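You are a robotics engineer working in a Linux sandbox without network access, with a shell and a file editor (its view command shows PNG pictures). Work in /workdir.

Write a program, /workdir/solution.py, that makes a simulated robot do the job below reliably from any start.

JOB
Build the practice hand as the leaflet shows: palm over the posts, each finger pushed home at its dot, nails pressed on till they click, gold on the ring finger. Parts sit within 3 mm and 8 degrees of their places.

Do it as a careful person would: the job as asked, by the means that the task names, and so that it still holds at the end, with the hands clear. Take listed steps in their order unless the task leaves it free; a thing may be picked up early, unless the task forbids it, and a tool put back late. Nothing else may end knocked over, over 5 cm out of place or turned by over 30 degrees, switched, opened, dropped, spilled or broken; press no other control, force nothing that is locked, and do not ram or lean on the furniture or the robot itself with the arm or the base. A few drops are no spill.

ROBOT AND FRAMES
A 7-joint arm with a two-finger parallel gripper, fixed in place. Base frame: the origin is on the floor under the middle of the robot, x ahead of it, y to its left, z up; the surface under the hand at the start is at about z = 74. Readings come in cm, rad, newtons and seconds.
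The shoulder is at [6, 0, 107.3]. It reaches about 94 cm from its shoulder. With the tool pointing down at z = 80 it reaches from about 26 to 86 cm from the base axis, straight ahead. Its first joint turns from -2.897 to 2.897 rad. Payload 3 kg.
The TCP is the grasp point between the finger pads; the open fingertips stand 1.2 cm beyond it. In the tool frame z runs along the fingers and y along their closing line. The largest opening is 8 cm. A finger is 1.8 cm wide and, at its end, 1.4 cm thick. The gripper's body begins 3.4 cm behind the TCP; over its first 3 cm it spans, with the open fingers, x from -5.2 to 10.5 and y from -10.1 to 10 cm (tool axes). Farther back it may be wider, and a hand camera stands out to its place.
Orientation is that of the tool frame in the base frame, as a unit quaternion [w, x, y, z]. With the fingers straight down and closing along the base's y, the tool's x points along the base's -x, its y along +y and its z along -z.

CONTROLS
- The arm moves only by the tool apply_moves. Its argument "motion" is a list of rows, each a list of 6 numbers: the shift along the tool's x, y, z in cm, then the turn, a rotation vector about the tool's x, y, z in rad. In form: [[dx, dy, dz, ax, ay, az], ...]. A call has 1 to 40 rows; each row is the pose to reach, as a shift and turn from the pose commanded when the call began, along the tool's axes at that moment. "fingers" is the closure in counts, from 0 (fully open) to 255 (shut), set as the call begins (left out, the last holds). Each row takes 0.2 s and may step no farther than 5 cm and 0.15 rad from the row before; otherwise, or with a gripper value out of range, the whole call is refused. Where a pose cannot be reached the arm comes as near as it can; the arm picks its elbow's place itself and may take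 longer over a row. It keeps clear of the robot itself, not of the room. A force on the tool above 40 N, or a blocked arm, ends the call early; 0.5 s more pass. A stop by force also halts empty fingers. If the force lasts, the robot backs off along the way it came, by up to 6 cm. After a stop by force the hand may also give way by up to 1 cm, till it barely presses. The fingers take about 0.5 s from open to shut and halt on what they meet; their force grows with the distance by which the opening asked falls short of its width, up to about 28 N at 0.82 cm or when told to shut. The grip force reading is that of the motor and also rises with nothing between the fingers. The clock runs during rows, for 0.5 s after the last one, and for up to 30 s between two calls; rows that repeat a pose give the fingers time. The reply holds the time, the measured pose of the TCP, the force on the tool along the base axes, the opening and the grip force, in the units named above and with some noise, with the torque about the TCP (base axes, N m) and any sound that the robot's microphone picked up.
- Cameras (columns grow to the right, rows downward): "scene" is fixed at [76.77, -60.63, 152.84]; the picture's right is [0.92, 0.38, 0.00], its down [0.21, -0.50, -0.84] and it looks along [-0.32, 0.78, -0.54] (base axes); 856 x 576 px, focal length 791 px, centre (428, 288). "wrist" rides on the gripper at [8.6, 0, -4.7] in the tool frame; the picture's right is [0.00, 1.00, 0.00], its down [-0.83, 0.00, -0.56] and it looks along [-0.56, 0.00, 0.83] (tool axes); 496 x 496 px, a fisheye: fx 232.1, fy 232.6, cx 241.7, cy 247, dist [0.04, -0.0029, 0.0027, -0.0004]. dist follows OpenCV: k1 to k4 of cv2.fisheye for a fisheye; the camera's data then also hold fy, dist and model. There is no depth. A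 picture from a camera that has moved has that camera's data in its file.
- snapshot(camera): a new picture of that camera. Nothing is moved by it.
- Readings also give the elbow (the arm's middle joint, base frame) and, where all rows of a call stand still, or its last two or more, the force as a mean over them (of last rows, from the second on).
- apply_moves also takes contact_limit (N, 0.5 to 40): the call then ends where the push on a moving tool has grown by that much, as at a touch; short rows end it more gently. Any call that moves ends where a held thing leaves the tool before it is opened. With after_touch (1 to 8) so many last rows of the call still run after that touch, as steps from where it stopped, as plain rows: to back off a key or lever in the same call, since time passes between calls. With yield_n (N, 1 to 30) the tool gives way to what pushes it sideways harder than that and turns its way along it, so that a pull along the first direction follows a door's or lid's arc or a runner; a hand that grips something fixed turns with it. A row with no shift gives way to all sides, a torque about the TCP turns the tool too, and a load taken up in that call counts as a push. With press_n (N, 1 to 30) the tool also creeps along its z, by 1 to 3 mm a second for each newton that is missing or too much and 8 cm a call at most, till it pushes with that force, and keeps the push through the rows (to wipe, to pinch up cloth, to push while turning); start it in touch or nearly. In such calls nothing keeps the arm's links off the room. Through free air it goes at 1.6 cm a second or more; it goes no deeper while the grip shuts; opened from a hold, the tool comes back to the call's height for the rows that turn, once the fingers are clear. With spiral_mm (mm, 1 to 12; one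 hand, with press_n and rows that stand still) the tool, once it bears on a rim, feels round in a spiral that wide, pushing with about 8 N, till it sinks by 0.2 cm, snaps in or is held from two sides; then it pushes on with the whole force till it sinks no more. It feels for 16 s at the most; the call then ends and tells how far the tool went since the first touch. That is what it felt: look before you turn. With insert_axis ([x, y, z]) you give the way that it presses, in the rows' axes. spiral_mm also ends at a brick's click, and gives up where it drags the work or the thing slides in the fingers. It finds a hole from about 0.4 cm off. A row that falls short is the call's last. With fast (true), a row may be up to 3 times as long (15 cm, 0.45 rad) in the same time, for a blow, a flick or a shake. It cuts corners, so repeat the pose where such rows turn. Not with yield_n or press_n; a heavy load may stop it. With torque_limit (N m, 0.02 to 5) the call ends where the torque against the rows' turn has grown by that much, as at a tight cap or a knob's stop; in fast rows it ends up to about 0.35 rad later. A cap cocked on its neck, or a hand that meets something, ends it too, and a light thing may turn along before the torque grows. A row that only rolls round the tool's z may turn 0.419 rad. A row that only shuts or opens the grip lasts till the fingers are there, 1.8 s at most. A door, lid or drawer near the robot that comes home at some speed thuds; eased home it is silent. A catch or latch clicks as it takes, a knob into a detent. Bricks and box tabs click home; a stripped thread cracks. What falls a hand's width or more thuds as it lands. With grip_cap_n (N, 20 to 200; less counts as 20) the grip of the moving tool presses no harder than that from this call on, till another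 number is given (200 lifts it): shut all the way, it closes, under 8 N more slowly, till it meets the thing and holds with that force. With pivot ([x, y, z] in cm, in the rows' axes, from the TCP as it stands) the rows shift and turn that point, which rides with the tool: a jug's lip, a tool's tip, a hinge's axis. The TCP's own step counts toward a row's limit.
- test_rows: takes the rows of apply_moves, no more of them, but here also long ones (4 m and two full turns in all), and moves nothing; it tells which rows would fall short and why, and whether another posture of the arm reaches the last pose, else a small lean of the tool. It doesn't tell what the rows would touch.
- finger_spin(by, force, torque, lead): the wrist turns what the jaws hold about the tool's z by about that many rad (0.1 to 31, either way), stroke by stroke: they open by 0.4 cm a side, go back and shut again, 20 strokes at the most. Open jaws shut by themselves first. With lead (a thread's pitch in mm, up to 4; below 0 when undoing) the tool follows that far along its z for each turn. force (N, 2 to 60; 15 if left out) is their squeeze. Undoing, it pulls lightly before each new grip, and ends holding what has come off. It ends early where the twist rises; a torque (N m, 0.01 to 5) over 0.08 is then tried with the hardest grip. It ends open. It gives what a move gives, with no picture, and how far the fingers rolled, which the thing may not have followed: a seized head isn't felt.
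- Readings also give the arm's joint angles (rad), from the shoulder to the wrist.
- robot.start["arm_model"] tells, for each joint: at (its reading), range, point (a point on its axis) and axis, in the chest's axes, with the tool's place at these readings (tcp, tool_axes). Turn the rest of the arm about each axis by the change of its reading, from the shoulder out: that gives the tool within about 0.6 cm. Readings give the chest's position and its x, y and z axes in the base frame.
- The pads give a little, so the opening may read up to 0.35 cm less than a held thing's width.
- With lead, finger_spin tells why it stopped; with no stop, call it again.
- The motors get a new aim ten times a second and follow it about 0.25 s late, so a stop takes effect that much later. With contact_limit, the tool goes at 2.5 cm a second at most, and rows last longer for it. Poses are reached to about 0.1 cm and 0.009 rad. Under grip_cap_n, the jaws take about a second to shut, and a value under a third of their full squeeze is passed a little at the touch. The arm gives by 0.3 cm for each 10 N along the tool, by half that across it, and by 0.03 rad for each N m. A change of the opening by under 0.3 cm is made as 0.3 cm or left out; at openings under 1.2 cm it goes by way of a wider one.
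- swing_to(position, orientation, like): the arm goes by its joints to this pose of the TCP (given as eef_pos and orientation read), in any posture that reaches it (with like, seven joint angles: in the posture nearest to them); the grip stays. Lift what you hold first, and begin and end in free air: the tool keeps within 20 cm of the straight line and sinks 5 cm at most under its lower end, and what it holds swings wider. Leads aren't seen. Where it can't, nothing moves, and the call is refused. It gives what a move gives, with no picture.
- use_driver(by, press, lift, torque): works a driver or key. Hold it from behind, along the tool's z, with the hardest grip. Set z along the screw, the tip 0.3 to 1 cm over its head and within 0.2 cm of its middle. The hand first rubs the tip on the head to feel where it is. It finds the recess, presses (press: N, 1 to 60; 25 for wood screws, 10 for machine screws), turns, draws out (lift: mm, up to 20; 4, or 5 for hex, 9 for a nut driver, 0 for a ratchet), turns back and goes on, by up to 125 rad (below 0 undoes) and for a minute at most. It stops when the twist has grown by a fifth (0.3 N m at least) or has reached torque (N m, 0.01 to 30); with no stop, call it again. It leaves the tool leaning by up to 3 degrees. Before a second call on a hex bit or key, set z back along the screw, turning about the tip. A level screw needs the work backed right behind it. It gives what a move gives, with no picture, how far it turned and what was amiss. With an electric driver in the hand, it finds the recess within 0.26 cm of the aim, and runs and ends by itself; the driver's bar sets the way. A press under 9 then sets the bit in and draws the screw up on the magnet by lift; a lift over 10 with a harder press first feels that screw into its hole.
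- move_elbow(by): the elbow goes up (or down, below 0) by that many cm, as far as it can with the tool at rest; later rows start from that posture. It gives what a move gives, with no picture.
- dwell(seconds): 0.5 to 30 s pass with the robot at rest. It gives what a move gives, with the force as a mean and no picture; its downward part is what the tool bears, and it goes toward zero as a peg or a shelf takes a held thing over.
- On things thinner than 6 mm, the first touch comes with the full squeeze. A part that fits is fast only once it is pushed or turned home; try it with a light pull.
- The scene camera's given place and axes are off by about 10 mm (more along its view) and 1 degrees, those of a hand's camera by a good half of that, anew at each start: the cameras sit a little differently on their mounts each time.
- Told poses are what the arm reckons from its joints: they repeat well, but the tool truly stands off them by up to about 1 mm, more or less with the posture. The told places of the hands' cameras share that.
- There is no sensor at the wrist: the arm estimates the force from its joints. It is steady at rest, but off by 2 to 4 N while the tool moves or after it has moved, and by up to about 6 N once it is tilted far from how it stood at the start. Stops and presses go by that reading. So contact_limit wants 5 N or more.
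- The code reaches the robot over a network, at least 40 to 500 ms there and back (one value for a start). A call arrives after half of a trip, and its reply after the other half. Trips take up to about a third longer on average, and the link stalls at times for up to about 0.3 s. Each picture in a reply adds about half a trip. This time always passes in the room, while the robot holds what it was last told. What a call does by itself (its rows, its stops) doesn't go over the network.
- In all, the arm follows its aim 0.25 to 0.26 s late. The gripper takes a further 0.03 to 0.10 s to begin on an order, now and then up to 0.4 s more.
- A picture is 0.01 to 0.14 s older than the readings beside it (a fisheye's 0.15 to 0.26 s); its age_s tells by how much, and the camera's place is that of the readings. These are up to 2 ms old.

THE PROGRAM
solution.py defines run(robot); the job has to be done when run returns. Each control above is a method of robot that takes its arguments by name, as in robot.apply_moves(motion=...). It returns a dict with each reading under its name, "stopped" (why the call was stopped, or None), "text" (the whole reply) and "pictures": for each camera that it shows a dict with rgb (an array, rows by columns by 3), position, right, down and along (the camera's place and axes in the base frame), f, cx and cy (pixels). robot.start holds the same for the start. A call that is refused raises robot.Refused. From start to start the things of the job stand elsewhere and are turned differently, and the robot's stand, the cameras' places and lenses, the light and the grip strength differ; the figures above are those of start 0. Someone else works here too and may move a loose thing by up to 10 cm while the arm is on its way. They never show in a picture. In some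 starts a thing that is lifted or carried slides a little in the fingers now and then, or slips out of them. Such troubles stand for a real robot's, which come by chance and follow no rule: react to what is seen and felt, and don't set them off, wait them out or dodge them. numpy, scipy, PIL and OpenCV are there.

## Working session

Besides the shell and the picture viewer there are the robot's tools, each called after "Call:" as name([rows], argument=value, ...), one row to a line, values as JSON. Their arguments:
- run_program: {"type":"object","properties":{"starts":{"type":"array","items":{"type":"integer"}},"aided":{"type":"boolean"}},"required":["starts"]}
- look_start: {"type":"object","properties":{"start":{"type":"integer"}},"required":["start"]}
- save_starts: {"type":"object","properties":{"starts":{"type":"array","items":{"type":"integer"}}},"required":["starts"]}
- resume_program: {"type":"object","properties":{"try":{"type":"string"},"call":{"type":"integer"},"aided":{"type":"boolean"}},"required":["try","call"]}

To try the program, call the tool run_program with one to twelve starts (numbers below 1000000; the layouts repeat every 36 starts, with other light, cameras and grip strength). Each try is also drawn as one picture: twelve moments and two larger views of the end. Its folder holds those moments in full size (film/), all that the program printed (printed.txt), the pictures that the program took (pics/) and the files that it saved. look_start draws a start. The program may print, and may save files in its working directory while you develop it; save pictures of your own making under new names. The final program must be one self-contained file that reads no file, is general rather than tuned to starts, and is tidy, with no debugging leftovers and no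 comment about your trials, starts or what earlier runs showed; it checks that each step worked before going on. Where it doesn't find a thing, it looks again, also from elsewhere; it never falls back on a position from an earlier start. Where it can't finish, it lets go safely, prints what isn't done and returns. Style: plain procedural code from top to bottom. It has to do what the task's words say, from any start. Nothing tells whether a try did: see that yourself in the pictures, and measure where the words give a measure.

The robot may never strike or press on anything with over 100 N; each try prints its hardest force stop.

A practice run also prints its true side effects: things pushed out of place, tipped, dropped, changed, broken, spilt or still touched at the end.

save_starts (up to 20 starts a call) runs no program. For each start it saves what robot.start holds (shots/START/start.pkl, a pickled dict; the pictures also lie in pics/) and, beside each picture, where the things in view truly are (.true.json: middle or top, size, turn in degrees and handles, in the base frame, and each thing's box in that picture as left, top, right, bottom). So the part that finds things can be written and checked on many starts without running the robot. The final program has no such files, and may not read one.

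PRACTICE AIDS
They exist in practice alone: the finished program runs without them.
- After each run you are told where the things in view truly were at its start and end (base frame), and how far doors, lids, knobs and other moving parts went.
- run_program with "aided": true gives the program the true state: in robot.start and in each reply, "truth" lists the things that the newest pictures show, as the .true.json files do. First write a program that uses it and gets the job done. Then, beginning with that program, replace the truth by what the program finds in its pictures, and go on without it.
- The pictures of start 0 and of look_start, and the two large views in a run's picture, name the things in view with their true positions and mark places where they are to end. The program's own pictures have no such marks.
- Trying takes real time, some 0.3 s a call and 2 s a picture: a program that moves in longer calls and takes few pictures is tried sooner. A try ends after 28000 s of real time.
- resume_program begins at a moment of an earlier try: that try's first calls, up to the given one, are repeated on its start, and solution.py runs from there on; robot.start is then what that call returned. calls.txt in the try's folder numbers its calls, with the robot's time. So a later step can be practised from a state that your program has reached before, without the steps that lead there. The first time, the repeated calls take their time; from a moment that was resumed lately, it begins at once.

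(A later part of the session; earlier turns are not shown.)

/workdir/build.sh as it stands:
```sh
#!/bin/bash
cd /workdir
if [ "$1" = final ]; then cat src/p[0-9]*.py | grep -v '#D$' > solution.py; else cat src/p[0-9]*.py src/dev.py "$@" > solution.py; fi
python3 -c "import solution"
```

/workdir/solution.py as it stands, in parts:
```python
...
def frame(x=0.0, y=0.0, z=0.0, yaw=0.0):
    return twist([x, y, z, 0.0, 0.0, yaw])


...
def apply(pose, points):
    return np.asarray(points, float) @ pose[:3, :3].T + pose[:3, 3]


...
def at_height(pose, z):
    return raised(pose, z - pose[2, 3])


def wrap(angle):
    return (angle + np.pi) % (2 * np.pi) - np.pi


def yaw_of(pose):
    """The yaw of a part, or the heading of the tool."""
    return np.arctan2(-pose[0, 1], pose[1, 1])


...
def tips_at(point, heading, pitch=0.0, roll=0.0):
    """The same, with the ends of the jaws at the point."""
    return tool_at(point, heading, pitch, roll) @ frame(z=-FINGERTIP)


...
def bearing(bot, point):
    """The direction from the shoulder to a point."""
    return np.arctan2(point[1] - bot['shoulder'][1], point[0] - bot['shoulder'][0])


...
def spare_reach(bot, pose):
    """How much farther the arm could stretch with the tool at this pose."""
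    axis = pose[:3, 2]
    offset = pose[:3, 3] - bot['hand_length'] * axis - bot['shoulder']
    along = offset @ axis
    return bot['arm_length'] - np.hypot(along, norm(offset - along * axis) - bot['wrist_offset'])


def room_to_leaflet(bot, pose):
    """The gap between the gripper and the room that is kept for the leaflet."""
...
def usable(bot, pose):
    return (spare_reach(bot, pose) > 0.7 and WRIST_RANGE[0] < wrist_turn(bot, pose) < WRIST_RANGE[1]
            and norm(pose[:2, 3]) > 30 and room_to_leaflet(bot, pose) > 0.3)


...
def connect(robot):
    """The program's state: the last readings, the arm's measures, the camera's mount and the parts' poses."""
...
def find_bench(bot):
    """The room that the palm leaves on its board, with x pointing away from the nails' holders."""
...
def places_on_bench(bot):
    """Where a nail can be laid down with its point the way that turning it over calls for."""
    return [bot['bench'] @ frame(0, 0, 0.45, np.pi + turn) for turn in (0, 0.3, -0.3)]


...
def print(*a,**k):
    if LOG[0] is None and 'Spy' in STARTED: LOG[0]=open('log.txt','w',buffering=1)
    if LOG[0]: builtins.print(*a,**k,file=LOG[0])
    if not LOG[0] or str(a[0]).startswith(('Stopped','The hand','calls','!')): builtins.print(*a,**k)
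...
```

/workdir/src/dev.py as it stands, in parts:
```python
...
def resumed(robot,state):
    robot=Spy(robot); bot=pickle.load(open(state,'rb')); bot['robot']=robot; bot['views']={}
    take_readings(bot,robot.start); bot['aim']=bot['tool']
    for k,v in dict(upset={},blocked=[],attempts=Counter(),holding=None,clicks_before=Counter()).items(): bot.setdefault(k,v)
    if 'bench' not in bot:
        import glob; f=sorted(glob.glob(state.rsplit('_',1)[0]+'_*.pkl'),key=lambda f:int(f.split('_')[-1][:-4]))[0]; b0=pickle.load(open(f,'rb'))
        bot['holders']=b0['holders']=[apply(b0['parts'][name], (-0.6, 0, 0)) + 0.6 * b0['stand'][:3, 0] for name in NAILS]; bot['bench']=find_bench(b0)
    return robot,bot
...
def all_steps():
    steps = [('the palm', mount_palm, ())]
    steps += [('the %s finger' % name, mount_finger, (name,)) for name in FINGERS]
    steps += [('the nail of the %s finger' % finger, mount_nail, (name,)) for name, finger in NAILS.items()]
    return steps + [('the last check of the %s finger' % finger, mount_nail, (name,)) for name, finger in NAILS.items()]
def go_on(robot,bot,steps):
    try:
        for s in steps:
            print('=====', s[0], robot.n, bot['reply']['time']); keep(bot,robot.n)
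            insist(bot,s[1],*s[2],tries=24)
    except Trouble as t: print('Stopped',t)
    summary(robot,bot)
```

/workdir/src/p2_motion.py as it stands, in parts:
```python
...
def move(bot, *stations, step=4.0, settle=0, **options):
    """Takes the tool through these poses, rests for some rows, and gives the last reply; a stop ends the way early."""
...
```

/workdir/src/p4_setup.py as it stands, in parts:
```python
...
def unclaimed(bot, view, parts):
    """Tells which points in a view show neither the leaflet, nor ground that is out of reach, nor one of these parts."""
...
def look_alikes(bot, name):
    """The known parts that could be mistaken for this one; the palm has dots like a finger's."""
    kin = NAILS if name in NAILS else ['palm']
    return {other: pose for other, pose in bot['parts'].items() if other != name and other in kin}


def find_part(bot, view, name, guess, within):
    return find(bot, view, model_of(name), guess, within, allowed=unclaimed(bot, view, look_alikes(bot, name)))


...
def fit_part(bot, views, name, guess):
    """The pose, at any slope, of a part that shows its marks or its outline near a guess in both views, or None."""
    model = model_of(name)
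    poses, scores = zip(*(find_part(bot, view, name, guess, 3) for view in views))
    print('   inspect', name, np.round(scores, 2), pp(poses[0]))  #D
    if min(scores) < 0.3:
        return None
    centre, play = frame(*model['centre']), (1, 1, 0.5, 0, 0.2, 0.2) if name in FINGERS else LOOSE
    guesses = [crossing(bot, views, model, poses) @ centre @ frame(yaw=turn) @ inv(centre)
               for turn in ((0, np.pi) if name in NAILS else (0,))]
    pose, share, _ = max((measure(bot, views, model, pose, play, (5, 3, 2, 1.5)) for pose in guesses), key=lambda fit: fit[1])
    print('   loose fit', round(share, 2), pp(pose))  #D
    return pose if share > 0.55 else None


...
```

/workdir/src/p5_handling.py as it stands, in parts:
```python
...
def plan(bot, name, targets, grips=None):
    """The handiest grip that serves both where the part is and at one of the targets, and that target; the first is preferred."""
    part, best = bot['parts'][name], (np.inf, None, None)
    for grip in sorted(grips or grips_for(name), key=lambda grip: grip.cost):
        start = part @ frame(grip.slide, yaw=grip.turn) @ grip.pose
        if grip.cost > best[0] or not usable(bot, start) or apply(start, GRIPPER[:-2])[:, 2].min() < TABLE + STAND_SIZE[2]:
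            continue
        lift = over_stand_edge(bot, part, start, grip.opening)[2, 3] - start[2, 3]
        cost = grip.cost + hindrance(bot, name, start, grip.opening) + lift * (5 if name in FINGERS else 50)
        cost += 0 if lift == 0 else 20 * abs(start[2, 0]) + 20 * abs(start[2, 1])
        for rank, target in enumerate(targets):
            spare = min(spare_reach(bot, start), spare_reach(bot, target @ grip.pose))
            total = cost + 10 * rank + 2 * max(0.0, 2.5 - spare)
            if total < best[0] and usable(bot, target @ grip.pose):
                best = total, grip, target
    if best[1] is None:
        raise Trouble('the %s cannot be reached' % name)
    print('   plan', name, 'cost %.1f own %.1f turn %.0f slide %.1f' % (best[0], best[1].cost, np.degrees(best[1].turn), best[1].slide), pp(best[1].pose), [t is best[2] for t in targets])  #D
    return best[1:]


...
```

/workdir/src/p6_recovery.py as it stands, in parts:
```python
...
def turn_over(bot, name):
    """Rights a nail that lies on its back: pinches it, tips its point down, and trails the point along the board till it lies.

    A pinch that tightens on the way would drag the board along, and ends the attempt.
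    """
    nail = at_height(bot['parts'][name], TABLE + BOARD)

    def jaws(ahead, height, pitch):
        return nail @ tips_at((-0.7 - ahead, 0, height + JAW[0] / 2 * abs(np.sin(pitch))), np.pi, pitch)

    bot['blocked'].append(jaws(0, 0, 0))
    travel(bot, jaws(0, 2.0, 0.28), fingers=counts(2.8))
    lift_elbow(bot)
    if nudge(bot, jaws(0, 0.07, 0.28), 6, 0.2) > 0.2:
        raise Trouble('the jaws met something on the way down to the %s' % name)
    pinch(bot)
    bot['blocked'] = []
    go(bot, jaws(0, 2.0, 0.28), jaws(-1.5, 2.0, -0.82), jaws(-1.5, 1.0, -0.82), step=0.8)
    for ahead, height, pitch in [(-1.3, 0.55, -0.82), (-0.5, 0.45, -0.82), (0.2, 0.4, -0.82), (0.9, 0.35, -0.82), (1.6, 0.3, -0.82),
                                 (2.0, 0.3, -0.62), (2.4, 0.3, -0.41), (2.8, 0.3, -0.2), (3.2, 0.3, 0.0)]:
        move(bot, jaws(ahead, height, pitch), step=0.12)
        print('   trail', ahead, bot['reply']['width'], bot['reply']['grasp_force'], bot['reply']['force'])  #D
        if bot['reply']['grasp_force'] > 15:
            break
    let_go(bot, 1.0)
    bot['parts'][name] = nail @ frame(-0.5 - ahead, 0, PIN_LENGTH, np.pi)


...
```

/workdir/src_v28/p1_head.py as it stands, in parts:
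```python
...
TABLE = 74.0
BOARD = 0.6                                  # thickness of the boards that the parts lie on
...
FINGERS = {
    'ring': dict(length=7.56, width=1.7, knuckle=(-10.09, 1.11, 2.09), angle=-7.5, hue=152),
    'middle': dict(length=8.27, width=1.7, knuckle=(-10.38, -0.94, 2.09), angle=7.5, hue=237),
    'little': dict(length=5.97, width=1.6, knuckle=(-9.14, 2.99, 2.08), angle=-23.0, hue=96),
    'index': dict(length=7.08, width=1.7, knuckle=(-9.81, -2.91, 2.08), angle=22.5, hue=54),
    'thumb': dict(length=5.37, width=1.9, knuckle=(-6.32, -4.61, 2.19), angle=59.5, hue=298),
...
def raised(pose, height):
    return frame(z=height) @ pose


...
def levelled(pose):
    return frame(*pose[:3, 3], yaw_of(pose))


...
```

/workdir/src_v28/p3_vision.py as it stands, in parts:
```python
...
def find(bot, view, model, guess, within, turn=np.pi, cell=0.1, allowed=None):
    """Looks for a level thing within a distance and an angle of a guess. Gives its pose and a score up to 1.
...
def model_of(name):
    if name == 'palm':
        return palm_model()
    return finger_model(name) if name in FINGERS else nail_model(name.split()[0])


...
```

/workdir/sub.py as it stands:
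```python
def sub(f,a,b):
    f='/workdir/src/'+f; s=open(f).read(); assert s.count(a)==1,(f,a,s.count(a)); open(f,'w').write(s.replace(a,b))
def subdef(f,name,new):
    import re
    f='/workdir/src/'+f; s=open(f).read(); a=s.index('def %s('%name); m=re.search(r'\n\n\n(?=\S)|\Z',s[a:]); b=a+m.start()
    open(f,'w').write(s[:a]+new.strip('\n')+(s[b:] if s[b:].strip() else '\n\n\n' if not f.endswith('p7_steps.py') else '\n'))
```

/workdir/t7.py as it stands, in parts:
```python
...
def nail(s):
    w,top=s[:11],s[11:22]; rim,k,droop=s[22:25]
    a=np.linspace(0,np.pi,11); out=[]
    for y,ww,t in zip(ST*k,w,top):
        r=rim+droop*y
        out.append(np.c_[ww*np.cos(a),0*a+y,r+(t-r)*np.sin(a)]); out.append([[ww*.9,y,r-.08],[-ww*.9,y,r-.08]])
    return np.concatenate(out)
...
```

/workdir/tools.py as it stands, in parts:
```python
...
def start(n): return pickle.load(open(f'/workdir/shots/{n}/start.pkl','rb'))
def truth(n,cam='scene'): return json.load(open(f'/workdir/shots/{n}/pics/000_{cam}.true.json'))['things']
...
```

```bash
cd /workdir && ./build.sh && cat > t24.py <<'E'
from tools import *
import solution as S
from solution import *
class R: pass
for n in range(36):
    T=truth(n); st=start(n); r=R(); r.start=st; bot=connect(r)
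    g=lambda nm:[t for t in T if t['name']==nm]
    if len(g('practice nail'))<5 or not g('practice palm') or not g('practice stand'): print(n,'missing',len(g('practice nail'))); continue
    s=g('practice stand')[0]; bot['stand']=frame(*s['centre'][:2],75.3,np.radians(s['yaw']+90))
    p=g('practice palm')[0]; bot['parts']['palm']=frame(*p['centre'][:2],74.6,np.radians(p['yaw']+90))@frame(4.75,1.2)
    bot['holders']=[np.array(t['centre'])+.6*bot['stand'][:3,0] for t in g('practice nail')]
    b=bot['bench']=find_bench(bot); nail=at_height(places_on_bench(bot)[0],74.6)
    def jaws(a,h,p): return nail@tips_at((-.7-a,0,h+.9*abs(np.sin(p))),np.pi,p)
    J=jaws(1.6,.3,-.82); loc=inv(bot['stand'])
    c=apply(loc@J,[(-5.2,0,-3.4),(-3.2,-10,-3.4),(-3.2,10,-3.4)])
    bb=loc@b; hb=np.degrees(wrap(yaw_of(b)-bearing(bot,b[:3,3])))
    print(n,'r %.0f'%norm(b[:2,3]),'hd-bear %4.0f'%hb,'bench in stand (%.0f %.0f %4.0f)'%(*bb[:2,3],np.degrees(yaw_of(bb))),'body',c[:,:2].round(0).tolist(),'spare %.1f %.1f'%(spare_reach(bot,jaws(0,0,.28)),spare_reach(bot,J)),'leaf %.0f'%room_to_leaflet(bot,J),'usable',usable(bot,jaws(0,0,.28)),usable(bot,J))
E
python3 t24.py
```

```text
0 r 56 hd-bear  128 bench in stand (-3 -32  110) body [[-6.0, -23.0], [4.0, -21.0], [-15.0, -28.0]] spare 25.7 34.5 leaf 11 usable True True
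1 r 79 hd-bear  114 bench in stand (4 -31   95) body [[3.0, -21.0], [14.0, -22.0], [-6.0, -24.0]] spare 4.6 10.6 leaf 1 usable True True
2 r 81 hd-bear   95 bench in stand (1 -27   76) body [[3.0, -18.0], [13.0, -22.0], [-7.0, -17.0]] spare 3.6 2.8 leaf 1 usable True True
3 r 70 hd-bear  110 bench in stand (-6 -29   83) body [[-5.0, -19.0], [5.0, -22.0], [-15.0, -20.0]] spare 13.2 17.5 leaf 9 usable True True
4 r 58 hd-bear  134 bench in stand (-4 -30  103) body [[-7.0, -21.0], [4.0, -20.0], [-16.0, -24.0]] spare 23.6 34.1 leaf 11 usable True True
5 r 71 hd-bear   79 bench in stand (-2 -27   70) body [[1.0, -18.0], [10.0, -23.0], [-9.0, -16.0]] spare 14.4 6.8 leaf 4 usable True True
6 r 63 hd-bear  120 bench in stand (-2 -29   90) body [[-2.0, -20.0], [8.0, -22.0], [-12.0, -21.0]] spare 19.7 26.8 leaf 7 usable True True
7 r 68 hd-bear  111 bench in stand (-3 -28   86) body [[-2.0, -18.0], [8.0, -21.0], [-12.0, -19.0]] spare 15.4 19.9 leaf 6 usable True True
8 r 65 hd-bear  110 bench in stand (-1 -28   90) body [[-1.0, -19.0], [9.0, -20.0], [-11.0, -20.0]] spare 17.8 21.9 leaf 5 usable True True
9 r 77 hd-bear  115 bench in stand (-6 -27   88) body [[-5.0, -18.0], [5.0, -20.0], [-15.0, -19.0]] spare 6.6 12.9 leaf 10 usable True True
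10 r 62 hd-bear  113 bench in stand (-2 -26   93) body [[-2.0, -17.0], [8.0, -18.0], [-12.0, -19.0]] spare 21.1 25.8 leaf 7 usable True True
11 r 68 hd-bear   99 bench in stand (-3 -28   82) body [[-2.0, -19.0], [8.0, -21.0], [-12.0, -19.0]] spare 15.6 15.8 leaf 6 usable True True
12 r 72 hd-bear  119 bench in stand (1 -29   97) body [[0.0, -20.0], [10.0, -20.0], [-10.0, -22.0]] spare 11.0 18.5 leaf 4 usable True True
13 r 55 hd-bear   96 bench in stand (-4 -28   87) body [[-3.0, -19.0], [7.0, -21.0], [-13.0, -19.0]] spare 28.2 26.5 leaf 8 usable True True
14 r 66 hd-bear  115 bench in stand (-3 -31   91) body [[-3.0, -21.0], [7.0, -23.0], [-13.0, -23.0]] spare 16.3 22.1 leaf 8 usable True True
15 r 63 hd-bear  111 bench in stand (-4 -28   83) body [[-3.0, -19.0], [7.0, -22.0], [-13.0, -19.0]] spare 20.1 24.1 leaf 7 usable True True
16 r 76 hd-bear  133 bench in stand (-4 -30  112) body [[-7.0, -22.0], [3.0, -19.0], [-16.0, -27.0]] spare 5.4 17.0 leaf 12 usable True True
17 r 59 hd-bear  124 bench in stand (-9 -29   94) body [[-9.0, -20.0], [1.0, -20.0], [-19.0, -22.0]] spare 23.4 31.5 leaf 14 usable True True
18 r 75 hd-bear  103 bench in stand (4 -30   91) body [[4.0, -20.0], [14.0, -22.0], [-6.0, -22.0]] spare 8.8 10.9 leaf 1 usable True True
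19 r 66 hd-bear  104 bench in stand (-5 -26   84) body [[-4.0, -16.0], [5.0, -19.0], [-14.0, -17.0]] spare 17.7 19.7 leaf 9 usable True True
20 r 59 hd-bear   94 bench in stand (-2 -26   87) body [[-2.0, -17.0], [8.0, -19.0], [-12.0, -18.0]] spare 24.8 22.4 leaf 6 usable True True
21 r 70 hd-bear  103 bench in stand (-2 -27   92) body [[-2.0, -18.0], [8.0, -19.0], [-12.0, -20.0]] spare 13.5 15.2 leaf 6 usable True True
22 r 63 hd-bear  103 bench in stand (0 -27   85) body [[1.0, -18.0], [11.0, -20.0], [-9.0, -19.0]] spare 21.1 22.3 leaf 3 usable True True
23 r 58 hd-bear  103 bench in stand (-6 -28   90) body [[-6.0, -19.0], [4.0, -21.0], [-16.0, -21.0]] spare 24.9 25.9 leaf 10 usable True True
24 r 61 hd-bear  111 bench in stand (-5 -28   85) body [[-4.0, -19.0], [5.0, -21.0], [-15.0, -19.0]] spare 21.8 26.0 leaf 9 usable True True
25 r 80 hd-bear  123 bench in stand (4 -30  104) body [[2.0, -21.0], [12.0, -20.0], [-7.0, -24.0]] spare 2.6 11.6 leaf 3 usable True True
26 r 71 hd-bear  113 bench in stand (-1 -26   83) body [[-0.0, -17.0], [10.0, -20.0], [-10.0, -17.0]] spare 12.6 18.0 leaf 5 usable True True
27 r 61 hd-bear  121 bench in stand (0 -32   91) body [[-0.0, -23.0], [10.0, -24.0], [-10.0, -25.0]] spare 21.0 28.2 leaf 5 usable True True
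28 r 63 hd-bear  110 bench in stand (-7 -28   83) body [[-6.0, -19.0], [4.0, -21.0], [-16.0, -19.0]] spare 20.0 23.9 leaf 10 usable True True
29 r 80 hd-bear  109 bench in stand (-6 -27   79) body [[-4.0, -18.0], [5.0, -21.0], [-14.0, -17.0]] spare 3.2 7.8 leaf 9 usable True True
30 r 63 hd-bear  110 bench in stand (0 -32   89) body [[0.0, -23.0], [10.0, -24.0], [-10.0, -24.0]] spare 20.2 23.9 leaf 4 usable True True
31 r 65 hd-bear  108 bench in stand (4 -28   97) body [[3.0, -19.0], [13.0, -19.0], [-7.0, -22.0]] spare 18.5 21.9 leaf 1 usable True True
32 r 64 hd-bear  128 bench in stand (-7 -29   87) body [[-6.0, -20.0], [3.0, -22.0], [-17.0, -21.0]] spare 17.7 27.3 leaf 11 usable True True
33 r 74 hd-bear  104 bench in stand (1 -28   90) body [[1.0, -19.0], [11.0, -20.0], [-9.0, -21.0]] spare 10.1 12.2 leaf 3 usable True True
34 r 60 hd-bear   97 bench in stand (-1 -27   88) body [[-1.0, -18.0], [9.0, -19.0], [-11.0, -19.0]] spare 24.1 23.0 leaf 5 usable True True
35 r 69 hd-bear  131 bench in stand (-4 -31  116) body [[-8.0, -23.0], [1.0, -19.0], [-17.0, -28.0]] spare 12.8 23.6 leaf 14 usable True True
```

```bash
cd /workdir && python3 - <<'E'
from sub import *
sub('p6_recovery.py',"nail = at_height(bot['parts'][name], TABLE + BOARD)\n","nail = at_height(levelled(bot['parts'][name]), TABLE + BOARD)\n")
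sub('p6_recovery.py',"A pinch that tightens on the way would drag the board along, and ends the attempt.","A pinch that tightens, or a hand that bears down, would drag the board along and ends the attempt.")
sub('p6_recovery.py',"if bot['reply']['grasp_force'] > 15:","if bot['reply']['grasp_force'] > 15 or bot['reply']['force'][2] > 10 or bot['reply']['stopped']:")
sub('p4_setup.py',"""def find_part(bot, view, name, guess, within):
    return find(bot, view, model_of(name), guess, within, allowed=unclaimed(bot, view, look_alikes(bot, name)))""",
"""def find_part(bot, view, name, guess, within, turn=np.pi):
    return find(bot, view, model_of(name), guess, within, turn, allowed=unclaimed(bot, view, look_alikes(bot, name)))""")
sub('p4_setup.py',"""    poses, scores = zip(*(find_part(bot, view, name, guess, 3) for view in views))
    print('   inspect',""","""    first = find_part(bot, views[0], name, guess, 3)
    poses, scores = zip(first, find_part(bot, views[1], name, first[0], 2, 0.5))
    print('   inspect',""")
E
sed -n 1,400p runs/013_start24/calls.txt | sed -n 158,178p | cut -c1-200; ls runs/013_start24/*.pkl; cat src/exp15.py; cat src/exp14.py | head -30
```

```text
158 258.2 s apply_moves
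159 258.3 s snapshot
160 260.5 s apply_moves
161 260.5 s snapshot
162 264.5 s apply_moves
163 264.6 s snapshot
164 267.0 s apply_moves
165 267.1 s snapshot
166 270.6 s apply_moves
167 270.6 s snapshot
168 272.7 s apply_moves
169 273.9 s apply_moves
170 275.0 s apply_moves
171 276.2 s apply_moves
172 277.1 s apply_moves
173 280.3 s apply_moves
174 280.4 s snapshot
175 282.2 s apply_moves
176 282.2 s snapshot
177 286.4 s apply_moves
178 286.4 s snapshot
runs/013_start24/state_103.pkl
runs/013_start24/state_132.pkl
runs/013_start24/state_161.pkl
runs/013_start24/state_30.pkl
runs/013_start24/state_73.pkl
def run(robot):
    robot,bot=resumed(robot,'/workdir/runs/027_start37/state_109.pkl')
    go_on(robot,bot,all_steps()[7:10])
def run(robot):
    robot=Spy(robot); bot=connect(robot); bot['stand']=st=tpose('stand')
    def see(name,note):
        look_at(bot,TR[name]['centre'],13,.2); t=TR[name]
        F=frame(*t['centre'][:2],t['centre'][2]-.8,np.radians(t['yaw']+90))
        if 60<t['tilt']<120 : F=F@frame(yaw=np.pi/2)
        if abs(wrap(yaw_of(F)-yaw_of(st)))>1.6: F=F@frame(yaw=np.pi)
        print('!',note,name,pp(inv(st)@F),'tilt',t['tilt']); return F
    def tip(F,x,side):
        low=F[2,3]<74.3 and abs((inv(st)@F)[1,3])<15.6
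        z=1.38 if low else .45
        g=tool_at((0,0,z+FINGERTIP),0)
        travel(bot,raised(F@g,3),fingers=counts(2.8)); left=nudge(bot,F@g,6,.3); w=set_jaws(bot,0)
        go(bot,raised(bot['aim'],3),step=1.5)
        at=st@frame(x,side*11.7)
        travel(bot,raised(at@g,1),step=2,height=0); nudge(bot,raised(at@g,.03),6,.2)
        print('!   low',low,'left %.2f'%left,'w',w,bot['reply']['width'])
        set_jaws(bot,4.6)
        go(bot,at@tool_at((0,0,.4+FINGERTIP),0),step=.4)
        go(bot,at@tool_at((0,side*1.3,.4+FINGERTIP),0),step=.5)
        go(bot,at@tool_at((0,side*2.65,.4+FINGERTIP),0),step=.12,settle=2)
        go(bot,raised(bot['tool'],3),step=1.5)
    F=see('middle','start')
    for k in range(6):
        tip(F,-8,1); F=see('middle','after')
    F=see('thumb','start')
    for k in range(4):
        tip(F,5,1); F=see('thumb','after')
```

```bash
cd /workdir && cat > src/exp17.py <<'E'
def run(robot):
    robot,bot=resumed(robot,'/workdir/runs/013_start24/state_161.pkl')
    print(list(bot))
    move(bot,raised(bot['tool'],4))
    go_on(robot,bot,all_steps()[4:5])
E
./build.sh src/exp17.py
```

```text
(no output)
```

Call:
resume_program(try="013_start24", call=173, aided=true)

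```text
start 24: the program ran to its end; ended at 521 s after 126 calls; force stops 1, the hardest at 40 N; side effects: none; picture: runs/035_start24/film.png
truly, at the start (base frame, cm): practice stand middle [42.1, 41.6, 76.2], turned -44.0 degrees; practice palm middle [59.1, 23.0, 75.9], turned -49.0 degrees; practice ring finger middle [14.8, 66.8, 75.4], turned -54.0 degrees; practice thumb middle [17.3, 63.0, 75.4], turned -61.0 degrees; practice middle finger middle [19.6, 59.5, 75.4], turned -57.0 degrees; practice little finger middle [21.9, 56.0, 75.4], turned -52.0 degrees; practice index finger middle [24.4, 52.2, 75.4], turned -59.0 degrees; practice nail middle [59.8, 10.4, 76.0], turned -49.0 degrees; practice nail middle [62.5, 12.8, 76.0], turned -49.0 degrees; practice nail middle [65.2, 15.1, 76.0], turned -49.0 degrees; practice nail middle [68.0, 17.5, 76.0], turned -49.0 degrees; practice nail middle [70.7, 19.9, 76.0], turned -49.0 degrees; finger board middle [19.6, 59.5, 74.3], turned -57.0 degrees; practice hand leaflet middle [57.3, 63.0, 87.3], turned -46.0 degrees
truly, at the end (base frame, cm): practice stand middle [42.1, 41.6, 76.2], turned -44.0 degrees; practice palm middle [44.6, 44.0, 76.6], turned -44.0 degrees; practice ring finger middle [35.8, 38.7, 76.1], turned -47.0 degrees; practice thumb middle [17.3, 63.0, 75.4], turned -61.0 degrees; practice middle finger middle [37.6, 36.2, 76.1], turned -37.0 degrees; practice little finger middle [35.1, 42.3, 76.1], turned -67.0 degrees; practice index finger middle [40.8, 35.2, 76.1], turned -20.0 degrees; practice nail middle [59.8, 10.4, 76.0], turned -49.0 degrees; practice nail middle [62.5, 12.8, 76.0], turned -49.0 degrees; practice nail middle [65.2, 15.1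, 76.0], turned -49.0 degrees; practice nail middle [68.0, 17.5, 76.0], turned -49.0 degrees; practice nail middle [70.7, 19.9, 76.0], turned -49.0 degrees; practice hand leaflet middle [57.3, 63.0, 87.3], turned -46.0 degrees; palm board middle [60.9, 20.9, 75.0], turned -49.0 degrees; finger board middle [19.6, 59.5, 74.3], turned -57.0 degrees
calls 126 pics 28 sim None real 397
```

```bash
cd /workdir && cut -c1-170 runs/035_start24/log.txt
```

```text
['gains', 'clicks', 'parts', 'clicked', 'shoulder', 'arm_length', 'hand_length', 'wrist_offset', 'tool', 'reply', 'told_mount', 'mount', 'aim', 'stand', 'holding', 'robot
===== the index finger 1 281.5
   elbow [23.  4. 23.] [ 1.7  0.6 -0.4  1.9 -0.1  0.9  0.2]
   inspect index [0. 0.] (27.53 54.01 74.60 | 29.0)
   rolled index [0.98 0.95] (28.17 52.05 74.91 | 3.2)
   inspected index UPSET (28.17 52.05 74.60 | 3.2) err (-3.62 -3.78 0.10 | -91.8)
   inspect palm [0.94 0.97] (47.12 48.24 75.31 | 45.6)
   loose fit 0.95 (46.98 48.32 75.30 | 46.5 lean 0.1 -0.2)
   inspected palm  (46.98 48.32 75.30 | 46.5) err (0.01 0.09 -0.00 | 0.5)
   plan index cost 0.0 own 0.0 turn 0 slide 0.0 (-3.84 0.00 1.55 | -0.0) [True]
   gripped index 1.44 (0.00 0.01 0.02 | 0.1 lean -0.2 0.3)
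      #16 {'contact_limit': 5} [45.1, 28.08, 76.81] F [0.5, -2.6, 3.6] w 1.44 row 10: changed by as much as was asked; 
      #17 {'contact_limit': 5} [45.12, 28.17, 76.79] F [0.6, -2.3, 3.0] w 1.44 row 5: changed by as much as was asked;  
   set down index (0.02 0.05 -0.02 | -0.2 lean 0.3 -0.2)
   elbow [19.  4. 26.] [ 0.9  0.4 -0.3  2.4  0.3  0.4 -0.4]
   inspect index [0. 0.] (49.39 29.40 74.00 | 46.5)
   rolled index [0.99 0.99] (49.06 29.20 74.18 | 45.4)
   inspected index UPSET (49.06 29.20 74.00 | 45.4) err (-7.26 0.05 0.40 | -179.6)
   inspect palm [0.94 0.95] (47.12 48.20 75.30 | 45.7)
   loose fit 0.96 (46.99 48.30 75.30 | 46.5 lean 0.2 -0.1)
   inspected palm  (46.99 48.29 75.29 | 46.5) err (-0.00 0.06 -0.01 | 0.5)
   plan index cost 5.0 own 0.0 turn 0 slide 0.0 (-3.84 0.00 1.55 | -0.0) [True]
      #36 {'fingers': 255.0} [46.34, 26.43, 76.75] F [0.6, -0.8, 2.5] w 0.0 row 2: passed its limit at 40 N (the rea 
   gripped index 0.0 (0.04 -0.00 -1.20 | -0.1 lean 0.1 0.0)
Trying again: the jaws did not get the index
   elbow [17.  3. 28.] [ 0.9  0.3 -0.3  2.4  0.2  0.4 -0.4]
   inspect index [0.   0.17] (49.06 29.20 74.00 | 45.4)
   rolled index [0.99 0.99] (49.19 29.16 74.18 | 45.0)
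   inspected index UPSET (49.19 29.16 74.00 | 45.0) err (-7.18 0.02 0.40 | -180.0)
   inspect palm [0.94 0.96] (47.12 48.23 75.29 | 45.7)
   loose fit 0.97 (46.98 48.30 75.30 | 46.4 lean 0.0 -0.2)
   inspected palm  (46.98 48.30 75.30 | 46.4) err (-0.00 0.07 -0.00 | 0.4)
   plan index cost 7.5 own 1.0 turn 0 slide 0.0 (-1.80 0.00 1.55 | -0.0) [True]
   gripped index 1.54 (-0.04 0.03 -0.98 | -0.0 lean -0.2 -0.1)
      #52 {'contact_limit': 5} [46.56, 29.61, 77.74] F [0.7, -1.3, 5.2] w 1.54 row 11: changed by as much as was asked; 
   set down index (-0.02 0.01 -0.09 | -0.1 lean 0.0 0.1)
   elbow [19.  4. 26.] [ 0.9  0.4 -0.3  2.4  0.3  0.4 -0.5]
   inspect index [0.23 0.  ] (48.43 28.78 74.00 | 50.3)
   rolled index [0.99 0.99] (44.10 23.45 74.13 | -137.5)
   inspected index UPSET (49.32 28.23 74.00 | 42.5) err (-3.59 3.72 0.10 | 92.5)
   inspect palm [0.94 0.96] (47.14 48.21 75.30 | 45.6)
   loose fit 0.96 (46.97 48.31 75.31 | 46.5 lean 0.3 -0.1)
   inspected palm  (46.97 48.30 75.31 | 46.5) err (-0.01 0.08 0.01 | 0.5)
   plan index cost 5.0 own 0.0 turn 0 slide 0.0 (-3.84 0.00 1.55 | -0.0) [True]
   gripped index 1.27 (0.03 0.02 -0.98 | 0.1 lean -0.1 0.1)
      #74 {'contact_limit': 5} [45.1, 28.02, 77.78] F [0.1, -1.4, 2.5] w 1.27 row 10: changed by as much as was asked; 
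   set down index (-0.07 -0.00 -0.04 | -0.0 lean 0.2 -0.1)
   elbow [19.  4. 26.] [ 0.9  0.4 -0.3  2.4  0.3  0.4 -0.5]
   inspect index [0.96 0.93] (49.35 29.61 74.00 | 50.1)
   loose fit 1.0 (49.20 29.61 74.06 | 51.6 lean 0.0 0.1)
   inspected index  (49.20 29.62 74.07 | 51.6) err (-0.04 -0.07 0.07 | -0.4)
   plan index cost 4.7 own 0.0 turn 0 slide 0.0 (-3.84 0.00 1.55 | -0.0) [True, False, False]
   confirm index 1.0 (-0.03 0.01 0.00 | 0.1)
   gripped index 0.0 (-0.02 0.04 -1.17 | -0.2 lean 0.2 -0.3)
Trying again: the jaws did not get the index
   elbow [17.  4. 28.] [ 1.   0.3 -0.3  2.4  0.3  0.4 -0.5]
   inspect index [0.96 0.93] (49.39 29.61 74.04 | 50.6)
   loose fit 0.95 (49.29 29.62 74.05 | 52.0 lean 0.0 0.1)
   inspected index  (49.29 29.62 74.06 | 52.0) err (0.03 0.02 0.06 | -0.0)
   plan index cost 7.2 own 1.0 turn 0 slide 0.0 (-1.80 0.00 1.55 | -0.0) [True, False, False]
   confirm index 1.0 (-0.02 -0.01 0.00 | 0.1)
      #100 {'contact_limit': 8} [48.17, 28.16, 76.49] F [1.3, -0.2, 2.6] w 2.69 row 4: changed by as much as was asked;  
   gripped index 1.49 (0.03 -0.02 -0.95 | 0.5 lean 0.1 0.4)
      #104 {'contact_limit': 5} [40.34, 33.92, 78.07] F [0.2, -1.0, 3.8] w 0.0 row 7: changed by as much as was asked;  
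      #105 {'contact_limit': 5} [40.34, 33.9, 78.14] F [-0.8, -2.2, 7.4] w 0.0 row 1: changed by as much as was asked;  
   set down index (-0.05 -0.02 0.32 | -0.4 lean 0.4 0.3)
   elbow [18.  3. 27.] [ 1.1  0.3 -0.2  2.4  0.2  0.4 -0.6]
   hand 0.95 0.89 (46.96 48.27 75.33 | 46.6) err (-0.04 0.07 0.03 | 0.6)
   finger index 0.98 0.92 (-3.04 0.24 0.05 | -0.8)
   confirm index 0.93 (-0.04 -0.02 0.00 | -0.4)
   gripped index 1.46 (-0.04 -0.03 0.04 | -0.2 lean 0.2 -0.1)
   pushed index 0.1 (0.06 0.01 -0.02 | 0.3 lean -0.2 -0.1) [0.3, -5.0, 0.1]
   elbow [18.  3. 27.] [ 1.   0.4 -0.2  2.5  0.2  0.3 -0.6]
   hand 0.94 0.77 (46.95 48.30 75.34 | 46.6) err (-0.03 0.10 0.04 | 0.6)
   finger index 0.97 0.9 (0.01 0.02 0.03 | 0.6)
TRUE palm (0.11 -0.11 0.00 | 0.0)
TRUE ring (0.10 -0.36 0.00 | 4.5) nail (4.74 -37.42 -0.50 | 2.5)
TRUE middle (0.13 -0.13 0.00 | -0.5) nail (-3.59 -33.45 -0.50 | -12.5)
TRUE little (0.18 -0.05 0.00 | -0.0) nail (13.11 -38.88 -0.50 | 18.0)
TRUE index (0.13 -0.19 0.00 | 1.5) nail (-12.81 -27.24 -0.50 | -27.5)
TRUE thumb (32.77 21.45 -0.70 | -76.5) nail (-24.15 -12.45 -0.50 | -64.5)
calls 126 pics 28 sim None real 397
```

```bash
cd /workdir && python3 - <<'E'
from sub import *
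sub('p5_handling.py',"lift * (5 if name in FINGERS else 50)","lift * (3 - grip.pose[0, 3] if name in FINGERS else 50)")
E
./build.sh; ls runs/029_start61 runs/029_start61/film | tr '\n' ' '; tail -3 runs/029_start61/printed.txt | cut -c1-200
```

```text
runs/029_start61: calls.txt film film.png log.txt pics printed.txt solution.py state_117.pkl state_149.pkl state_180.pkl state_212.pkl state_26.pkl state_269.pkl state_335.pkl state_388.pkl state_444.pkl state_53.pkl state_600.pkl state_604.pkl state_620.pkl state_624.pkl state_628.pkl state_85.pkl  runs/029_start61/film: 00_0s.png 01_42s.png 02_89s.png 03_154s.png 04_216s.png 05_307s.png 06_426s.png 07_588s.png 08_763s.png 09_946s.png 10_1116s.png 11_1292s.png The hand is built.
calls 635 pics 149 sim None real 2093
```

Call:
run_program(starts=[38,39,44,49,62,69])

```text
start 38: the program ran to its end; ended at 1064 s after 545 calls; force stops 0; side effects: none; picture: runs/036_start38/film.png
truly, at the start (base frame, cm): practice stand middle [76.2, -0.7, 76.2], turned -92.0 degrees; practice palm middle [80.4, -26.1, 75.9], turned -106.0 degrees; practice ring finger middle [76.4, 36.6, 75.4], turned -89.0 degrees; practice thumb middle [76.3, 32.1, 75.4], turned -96.0 degrees; practice middle finger middle [76.2, 27.9, 75.4], turned -92.0 degrees; practice little finger middle [76.1, 23.8, 75.4], turned -87.0 degrees; practice index finger middle [73.9, 19.9, 75.4], turned -98.0 degrees; practice nail middle [70.2, -33.5, 76.0], turned -106.0 degrees; practice nail middle [73.6, -34.5, 76.0], turned -106.0 degrees; practice nail middle [77.1, -35.5, 76.0], turned -106.0 degrees; practice nail middle [80.6, -36.5, 76.0], turned -106.0 degrees; practice nail middle [84.0, -37.5, 76.0], turned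 -106.0 degrees
truly, at the end (base frame, cm): practice stand middle [76.3, -0.7, 76.2], turned -92.0 degrees; practice palm middle [79.7, -0.8, 76.7], turned -92.0 degrees; practice ring finger middle [69.9, 2.5, 76.1], turned -100.0 degrees; practice thumb middle [76.1, -7.1, 76.1], turned -32.0 degrees; practice middle finger middle [69.2, -0.8, 76.1], turned -84.0 degrees; practice little finger middle [72.1, 5.2, 76.1], turned -115.0 degrees; practice index finger middle [70.5, -3.8, 76.1], turned -70.0 degrees; practice nail middle [74.8, -9.1, 76.6], turned -34.0 degrees; practice nail middle [67.5, -4.9, 76.6], turned -70.0 degrees; practice nail middle [65.4, -1.1, 76.6], turned -85.0 degrees; practice nail middle [66.5, 3.1, 76.6], turned -101.0 degrees; practice nail middle [69.7, 6.3, 76.6], turned -116.0 degrees; practice hand leaflet middle [105.3, -1.0, 87.3], turned -90.0 degrees; finger board middle [76.2, 27.9, 74.3], turned -92.0 degrees; palm board middle [79.6, -28.7, 75.0], turned -106.0 degrees
The hand is built.
calls 545 pics 134 sim 1063.9 real 1808

start 39: the program ran to its end; ended at 1753 s after 1032 calls; force stops 0; side effects: none; picture: runs/036_start39/film.png
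truly, at the start (base frame, cm): practice stand middle [51.2, 44.2, 76.2], turned -45.0 degrees; practice palm middle [66.5, 25.2, 75.9], turned -176.0 degrees; practice ring finger middle [27.5, 73.7, 75.4], turned -43.0 degrees; practice thumb middle [30.7, 70.4, 75.4], turned -50.0 degrees; practice middle finger middle [33.5, 67.4, 75.4], turned -46.0 degrees; practice little finger middle [36.4, 64.4, 75.4], turned -41.0 degrees; practice index finger middle [39.4, 58.8, 75.4], turned 27.0 degrees; practice nail middle [68.3, 11.7, 76.0], turned -52.0 degrees; practice nail middle [71.2, 13.9, 76.0], turned -52.0 degrees; practice nail middle [74.0, 16.1, 76.0], turned -52.0 degrees; practice nail middle [76.8, 18.4, 76.0], turned -52.0 degrees; practice nail middle [79.7, 20.6, 76.0], turned -52.0 degrees; palm board middle [70.0, 22.1, 75.0], turned -52.0 degrees
truly, at the end (base frame, cm): practice stand middle [54.1, 42.6, 76.2], turned -35.0 degrees; practice palm middle [56.2, 45.4, 76.7], turned -34.0 degrees; practice ring finger middle [48.3, 38.8, 76.1], turned -41.0 degrees; practice thumb middle [59.6, 39.0, 76.1], turned 24.0 degrees; practice middle finger middle [50.7, 36.5, 76.1], turned -26.0 degrees; practice little finger middle [47.1, 42.0, 76.1], turned -57.0 degrees; practice index finger middle [53.9, 36.0, 76.1], turned -12.0 degrees; practice nail middle [60.5, 36.8, 76.6], turned 22.0 degrees; practice nail middle [53.2, 32.9, 76.6], turned -15.0 degrees; practice nail middle [49.0, 33.0, 76.6], turned -27.0 degrees; practice nail middle [46.0, 36.2, 76.6], turned -43.0 degrees; practice nail middle [44.9, 40.6, 76.6], turned -57.0 degrees; practice hand leaflet middle [66.7, 68.6, 87.3], turned -50.0 degrees; palm board middle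 [70.0, 22.2, 75.0], turned -52.0 degrees; finger board middle [33.5, 67.4, 74.3], turned -46.0 degrees
The hand is built.
calls 1032 pics 216 sim 1753.2 real 3214

start 44: the program ran to its end; ended at 1006 s after 513 calls; force stops 0; side effects: none; picture: runs/036_start44/film.png
truly, at the start (base frame, cm): practice stand middle [40.8, 45.5, 76.2], turned -45.0 degrees; practice palm middle [60.6, 29.7, 75.9], turned -44.0 degrees; practice ring finger middle [11.8, 73.6, 75.4], turned -12.0 degrees; practice thumb middle [16.2, 72.4, 75.4], turned -19.0 degrees; practice middle finger middle [20.3, 71.3, 75.4], turned -15.0 degrees; practice little finger middle [24.2, 70.2, 75.4], turned -10.0 degrees; practice index finger middle [35.0, 62.4, 74.8], turned 127.0 degrees; practice nail middle [62.2, 17.3, 76.0], turned -44.0 degrees; practice nail middle [64.8, 19.8, 76.0], turned -44.0 degrees; practice nail middle [67.3, 22.4, 76.0], turned -44.0 degrees; practice nail middle [69.8, 25.0, 76.0], turned -44.0 degrees; practice nail middle [72.3, 27.5, 76.0], turned -44.0 degrees; palm board middle [62.5, 27.8, 75.0], turned -44.0 degrees
truly, at the end (base frame, cm): practice stand middle [40.8, 45.6, 76.2], turned -45.0 degrees; practice palm middle [43.3, 48.0, 76.7], turned -45.0 degrees; practice ring finger middle [34.2, 43.2, 76.1], turned -52.0 degrees; practice thumb middle [45.4, 41.2, 76.1], turned 14.0 degrees; practice middle finger middle [36.2, 40.3, 76.1], turned -36.0 degrees; practice little finger middle [33.7, 46.4, 76.1], turned -65.0 degrees; practice index finger middle [39.3, 39.3, 76.1], turned -22.0 degrees; practice nail middle [46.0, 38.9, 76.6], turned 17.0 degrees; practice nail middle [38.1, 36.3,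 76.6], turned -23.0 degrees; practice nail middle [33.9, 37.3, 76.6], turned -38.0 degrees; practice nail middle [31.5, 41.1, 76.6], turned -53.0 degrees; practice nail middle [57.3, 43.6, 74.7], turned -82.0 degrees; palm board middle [62.5, 27.9, 75.0], turned -44.0 degrees; practice hand leaflet middle [61.6, 65.0, 87.3], turned -39.0 degrees
Stopped because the red nail 4 is not to be found. Not done: the nail of the little finger, the last check of the thumb finger, the last check of the index finger, the last check of the middle finger, the last check of the ring finger, the last check of the little finger.
calls 513 pics 129 sim 1005.5 real 1733

start 49: the program ran to its end; ended at 916 s after 509 calls; force stops 0; side effects: none; picture: runs/036_start49/film.png
truly, at the start (base frame, cm): practice stand middle [30.1, 51.3, 76.2], turned -45.0 degrees; practice palm middle [47.4, 36.2, 75.9], turned 107.0 degrees; practice ring finger middle [4.4, 79.7, 75.4], turned -49.0 degrees; practice thumb middle [7.2, 76.1, 75.4], turned -56.0 degrees; practice middle finger middle [9.8, 72.9, 75.4], turned -52.0 degrees; practice little finger middle [12.4, 69.7, 75.4], turned -47.0 degrees; practice index finger middle [21.4, 66.2, 75.1], turned -51.0 degrees; practice nail middle [48.5, 20.9, 76.0], turned -48.0 degrees; practice nail middle [51.2, 23.3, 76.0], turned -48.0 degrees; practice nail middle [53.9, 25.7, 76.0], turned -48.0 degrees; practice nail middle [56.6, 28.1, 76.0], turned -48.0 degrees; practice nail middle [59.3, 30.5, 76.0], turned -48.0 degrees; palm board middle [49.5, 31.4, 75.0], turned -48.0 degrees; practice hand leaflet middle [49.5, 69.3, 87.3], turned -47.0 degrees
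truly, at the end (base frame, cm): practice stand middle [30.1, 51.3, 76.2], turned -45.0 degrees; practice palm middle [32.6, 53.7, 76.7], turned -46.0 degrees; practice ring finger middle [23.5, 48.9, 76.1], turned -53.0 degrees; practice thumb middle [34.6, 46.9, 76.1], turned 15.0 degrees; practice middle finger middle [25.3, 46.2, 76.1], turned -38.0 degrees; practice little finger middle [23.0, 52.4, 76.1], turned -69.0 degrees; practice index finger middle [28.4, 45.0, 76.1], turned -23.0 degrees; practice nail middle [35.2, 44.6, 76.6], turned 13.0 degrees; practice nail middle [27.1, 42.1, 76.6], turned -23.0 degrees; practice nail middle [22.9, 43.2, 76.6], turned -37.0 degrees; practice nail middle [20.7, 46.8, 76.6], turned -56.0 degrees; practice nail middle [20.5, 51.4, 76.6], turned -68.0 degrees; practice hand leaflet middle [49.5, 69.3, 87.3], turned -47.0 degrees; finger board middle [10.1, 72.6, 74.3], turned -52.0 degrees; palm board middle [49.5, 31.5, 75.0], turned -48.0 degrees
The hand is built.
calls 509 pics 122 sim 915.6 real 1612

start 62: the program ran to its end; ended at 1137 s after 546 calls; force stops 1, the hardest at 40 N; side effects: none; picture: runs/036_start62/film.png
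truly, at the start (base frame, cm): practice stand middle [47.9, 39.4, 76.2], turned -40.0 degrees; practice palm middle [67.6, 26.7, 75.9], turned 149.0 degrees; practice ring finger middle [19.3, 68.6, 75.4], turned -60.0 degrees; practice thumb middle [21.4, 64.5, 75.4], turned -67.0 degrees; practice middle finger middle [23.3, 60.8, 75.4], turned -63.0 degrees; practice little finger middle [25.2, 57.1, 75.4], turned -58.0 degrees; practice index finger middle [30.1, 50.9, 75.3], turned -80.0 degrees; practice nail middle [68.9, 13.3, 76.0], turned -47.0 degrees; practice nail middle [71.5, 15.8, 76.0], turned -47.0 degrees; practice nail middle [74.2, 18.2, 76.0], turned -47.0 degrees; practice nail middle [76.8, 20.7, 76.0], turned -47.0 degrees; practice nail middle [79.5, 23.1, 76.0], turned -47.0 degrees; palm board middle [69.7, 23.9, 75.0], turned -47.0 degrees
truly, at the end (base frame, cm): practice stand middle [42.1, 36.5, 76.2], turned -39.0 degrees; practice palm middle [44.3, 39.2, 76.7], turned -39.0 degrees; practice ring finger middle [35.8, 33.4, 76.1], turned -45.0 degrees; practice thumb middle [47.2, 32.6, 76.1], turned 22.0 degrees; practice middle finger middle [37.9, 30.9, 76.1], turned -32.0 degrees; practice little finger middle [34.9, 36.7, 76.1], turned -61.0 degrees; practice index finger middle [41.2, 30.1, 76.1], turned -16.0 degrees; practice nail middle [48.0, 30.4, 76.6], turned 20.0 degrees; practice nail middle [40.3, 27.0, 76.6], turned -17.0 degrees; practice nail middle [35.9, 27.7, 76.6], turned -31.0 degrees; practice nail middle [32.8, 31.3, 76.3], turned -122.0 degrees; practice nail middle [79.4, 23.1, 76.0], turned -47.0 degrees; finger board middle [23.4, 60.5, 74.3], turned -63.0 degrees
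Stopped because the gold nail is not to be found. Not done: the nail of the ring finger, the nail of the little finger, the last check of the thumb finger, the last check of the index finger, the last check of the middle finger, the last check of the ring finger, the last check of the little finger.
calls 546 pics 155 sim 1136.4 real 1812

start 69: the program ran to its end; ended at 1013 s after 541 calls; force stops 0; side effects: none; picture: runs/036_start69/film.png
truly, at the start (base frame, cm): practice stand middle [70.6, 13.5, 76.2], turned -89.0 degrees; practice palm middle [75.9, -11.8, 75.9], turned -89.0 degrees; practice ring finger middle [73.6, 51.5, 75.4], turned -100.0 degrees; practice thumb middle [72.5, 47.1, 75.4], turned -107.0 degrees; practice middle finger middle [71.6, 43.0, 75.4], turned -103.0 degrees; practice little finger middle [70.7, 39.0, 75.4], turned -98.0 degrees; practice index finger middle [71.4, 32.1, 75.4], turned 0.0 degrees; practice nail middle [68.4, -21.9, 76.0], turned -89.0 degrees; practice nail middle [72.0, -21.8, 76.0], turned -89.0 degrees; practice nail middle [75.6, -21.8, 76.0], turned -89.0 degrees; practice nail middle [79.2, -21.7, 76.0], turned -89.0 degrees; practice nail middle [82.8, -21.6, 76.0], turned -89.0 degrees
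truly, at the end (base frame, cm): practice stand middle [70.7, 13.5, 76.2], turned -89.0 degrees; practice palm middle [74.1, 13.6, 76.7], turned -90.0 degrees; practice ring finger middle [64.3, 16.4, 76.1], turned -97.0 degrees; practice thumb middle [70.8, 7.2, 76.1], turned -30.0 degrees; practice middle finger middle [63.6, 13.2, 76.1], turned -82.0 degrees; practice little finger middle [66.3, 19.3, 76.1], turned -113.0 degrees; practice index finger middle [65.1, 10.2, 76.1], turned -67.0 degrees; practice nail middle [69.6, 5.1, 76.6], turned -33.0 degrees; practice nail middle [62.1, 9.0, 76.6], turned -67.0 degrees; practice nail middle [59.9, 12.6, 76.6], turned -82.0 degrees; practice nail middle [60.8, 16.9, 76.6], turned -97.0 degrees; practice nail middle [63.8, 20.4, 76.6], turned -114.0 degrees; practice hand leaflet middle [100.3, 11.6, 87.3], turned -85.0 degrees; finger board middle [71.7, 43.2, 74.3], turned -103.0 degrees; palm board middle [75.9, -14.5, 75.0], turned -89.0 degrees
The hand is built.
calls 541 pics 131 sim 1013.2 real 1765
```

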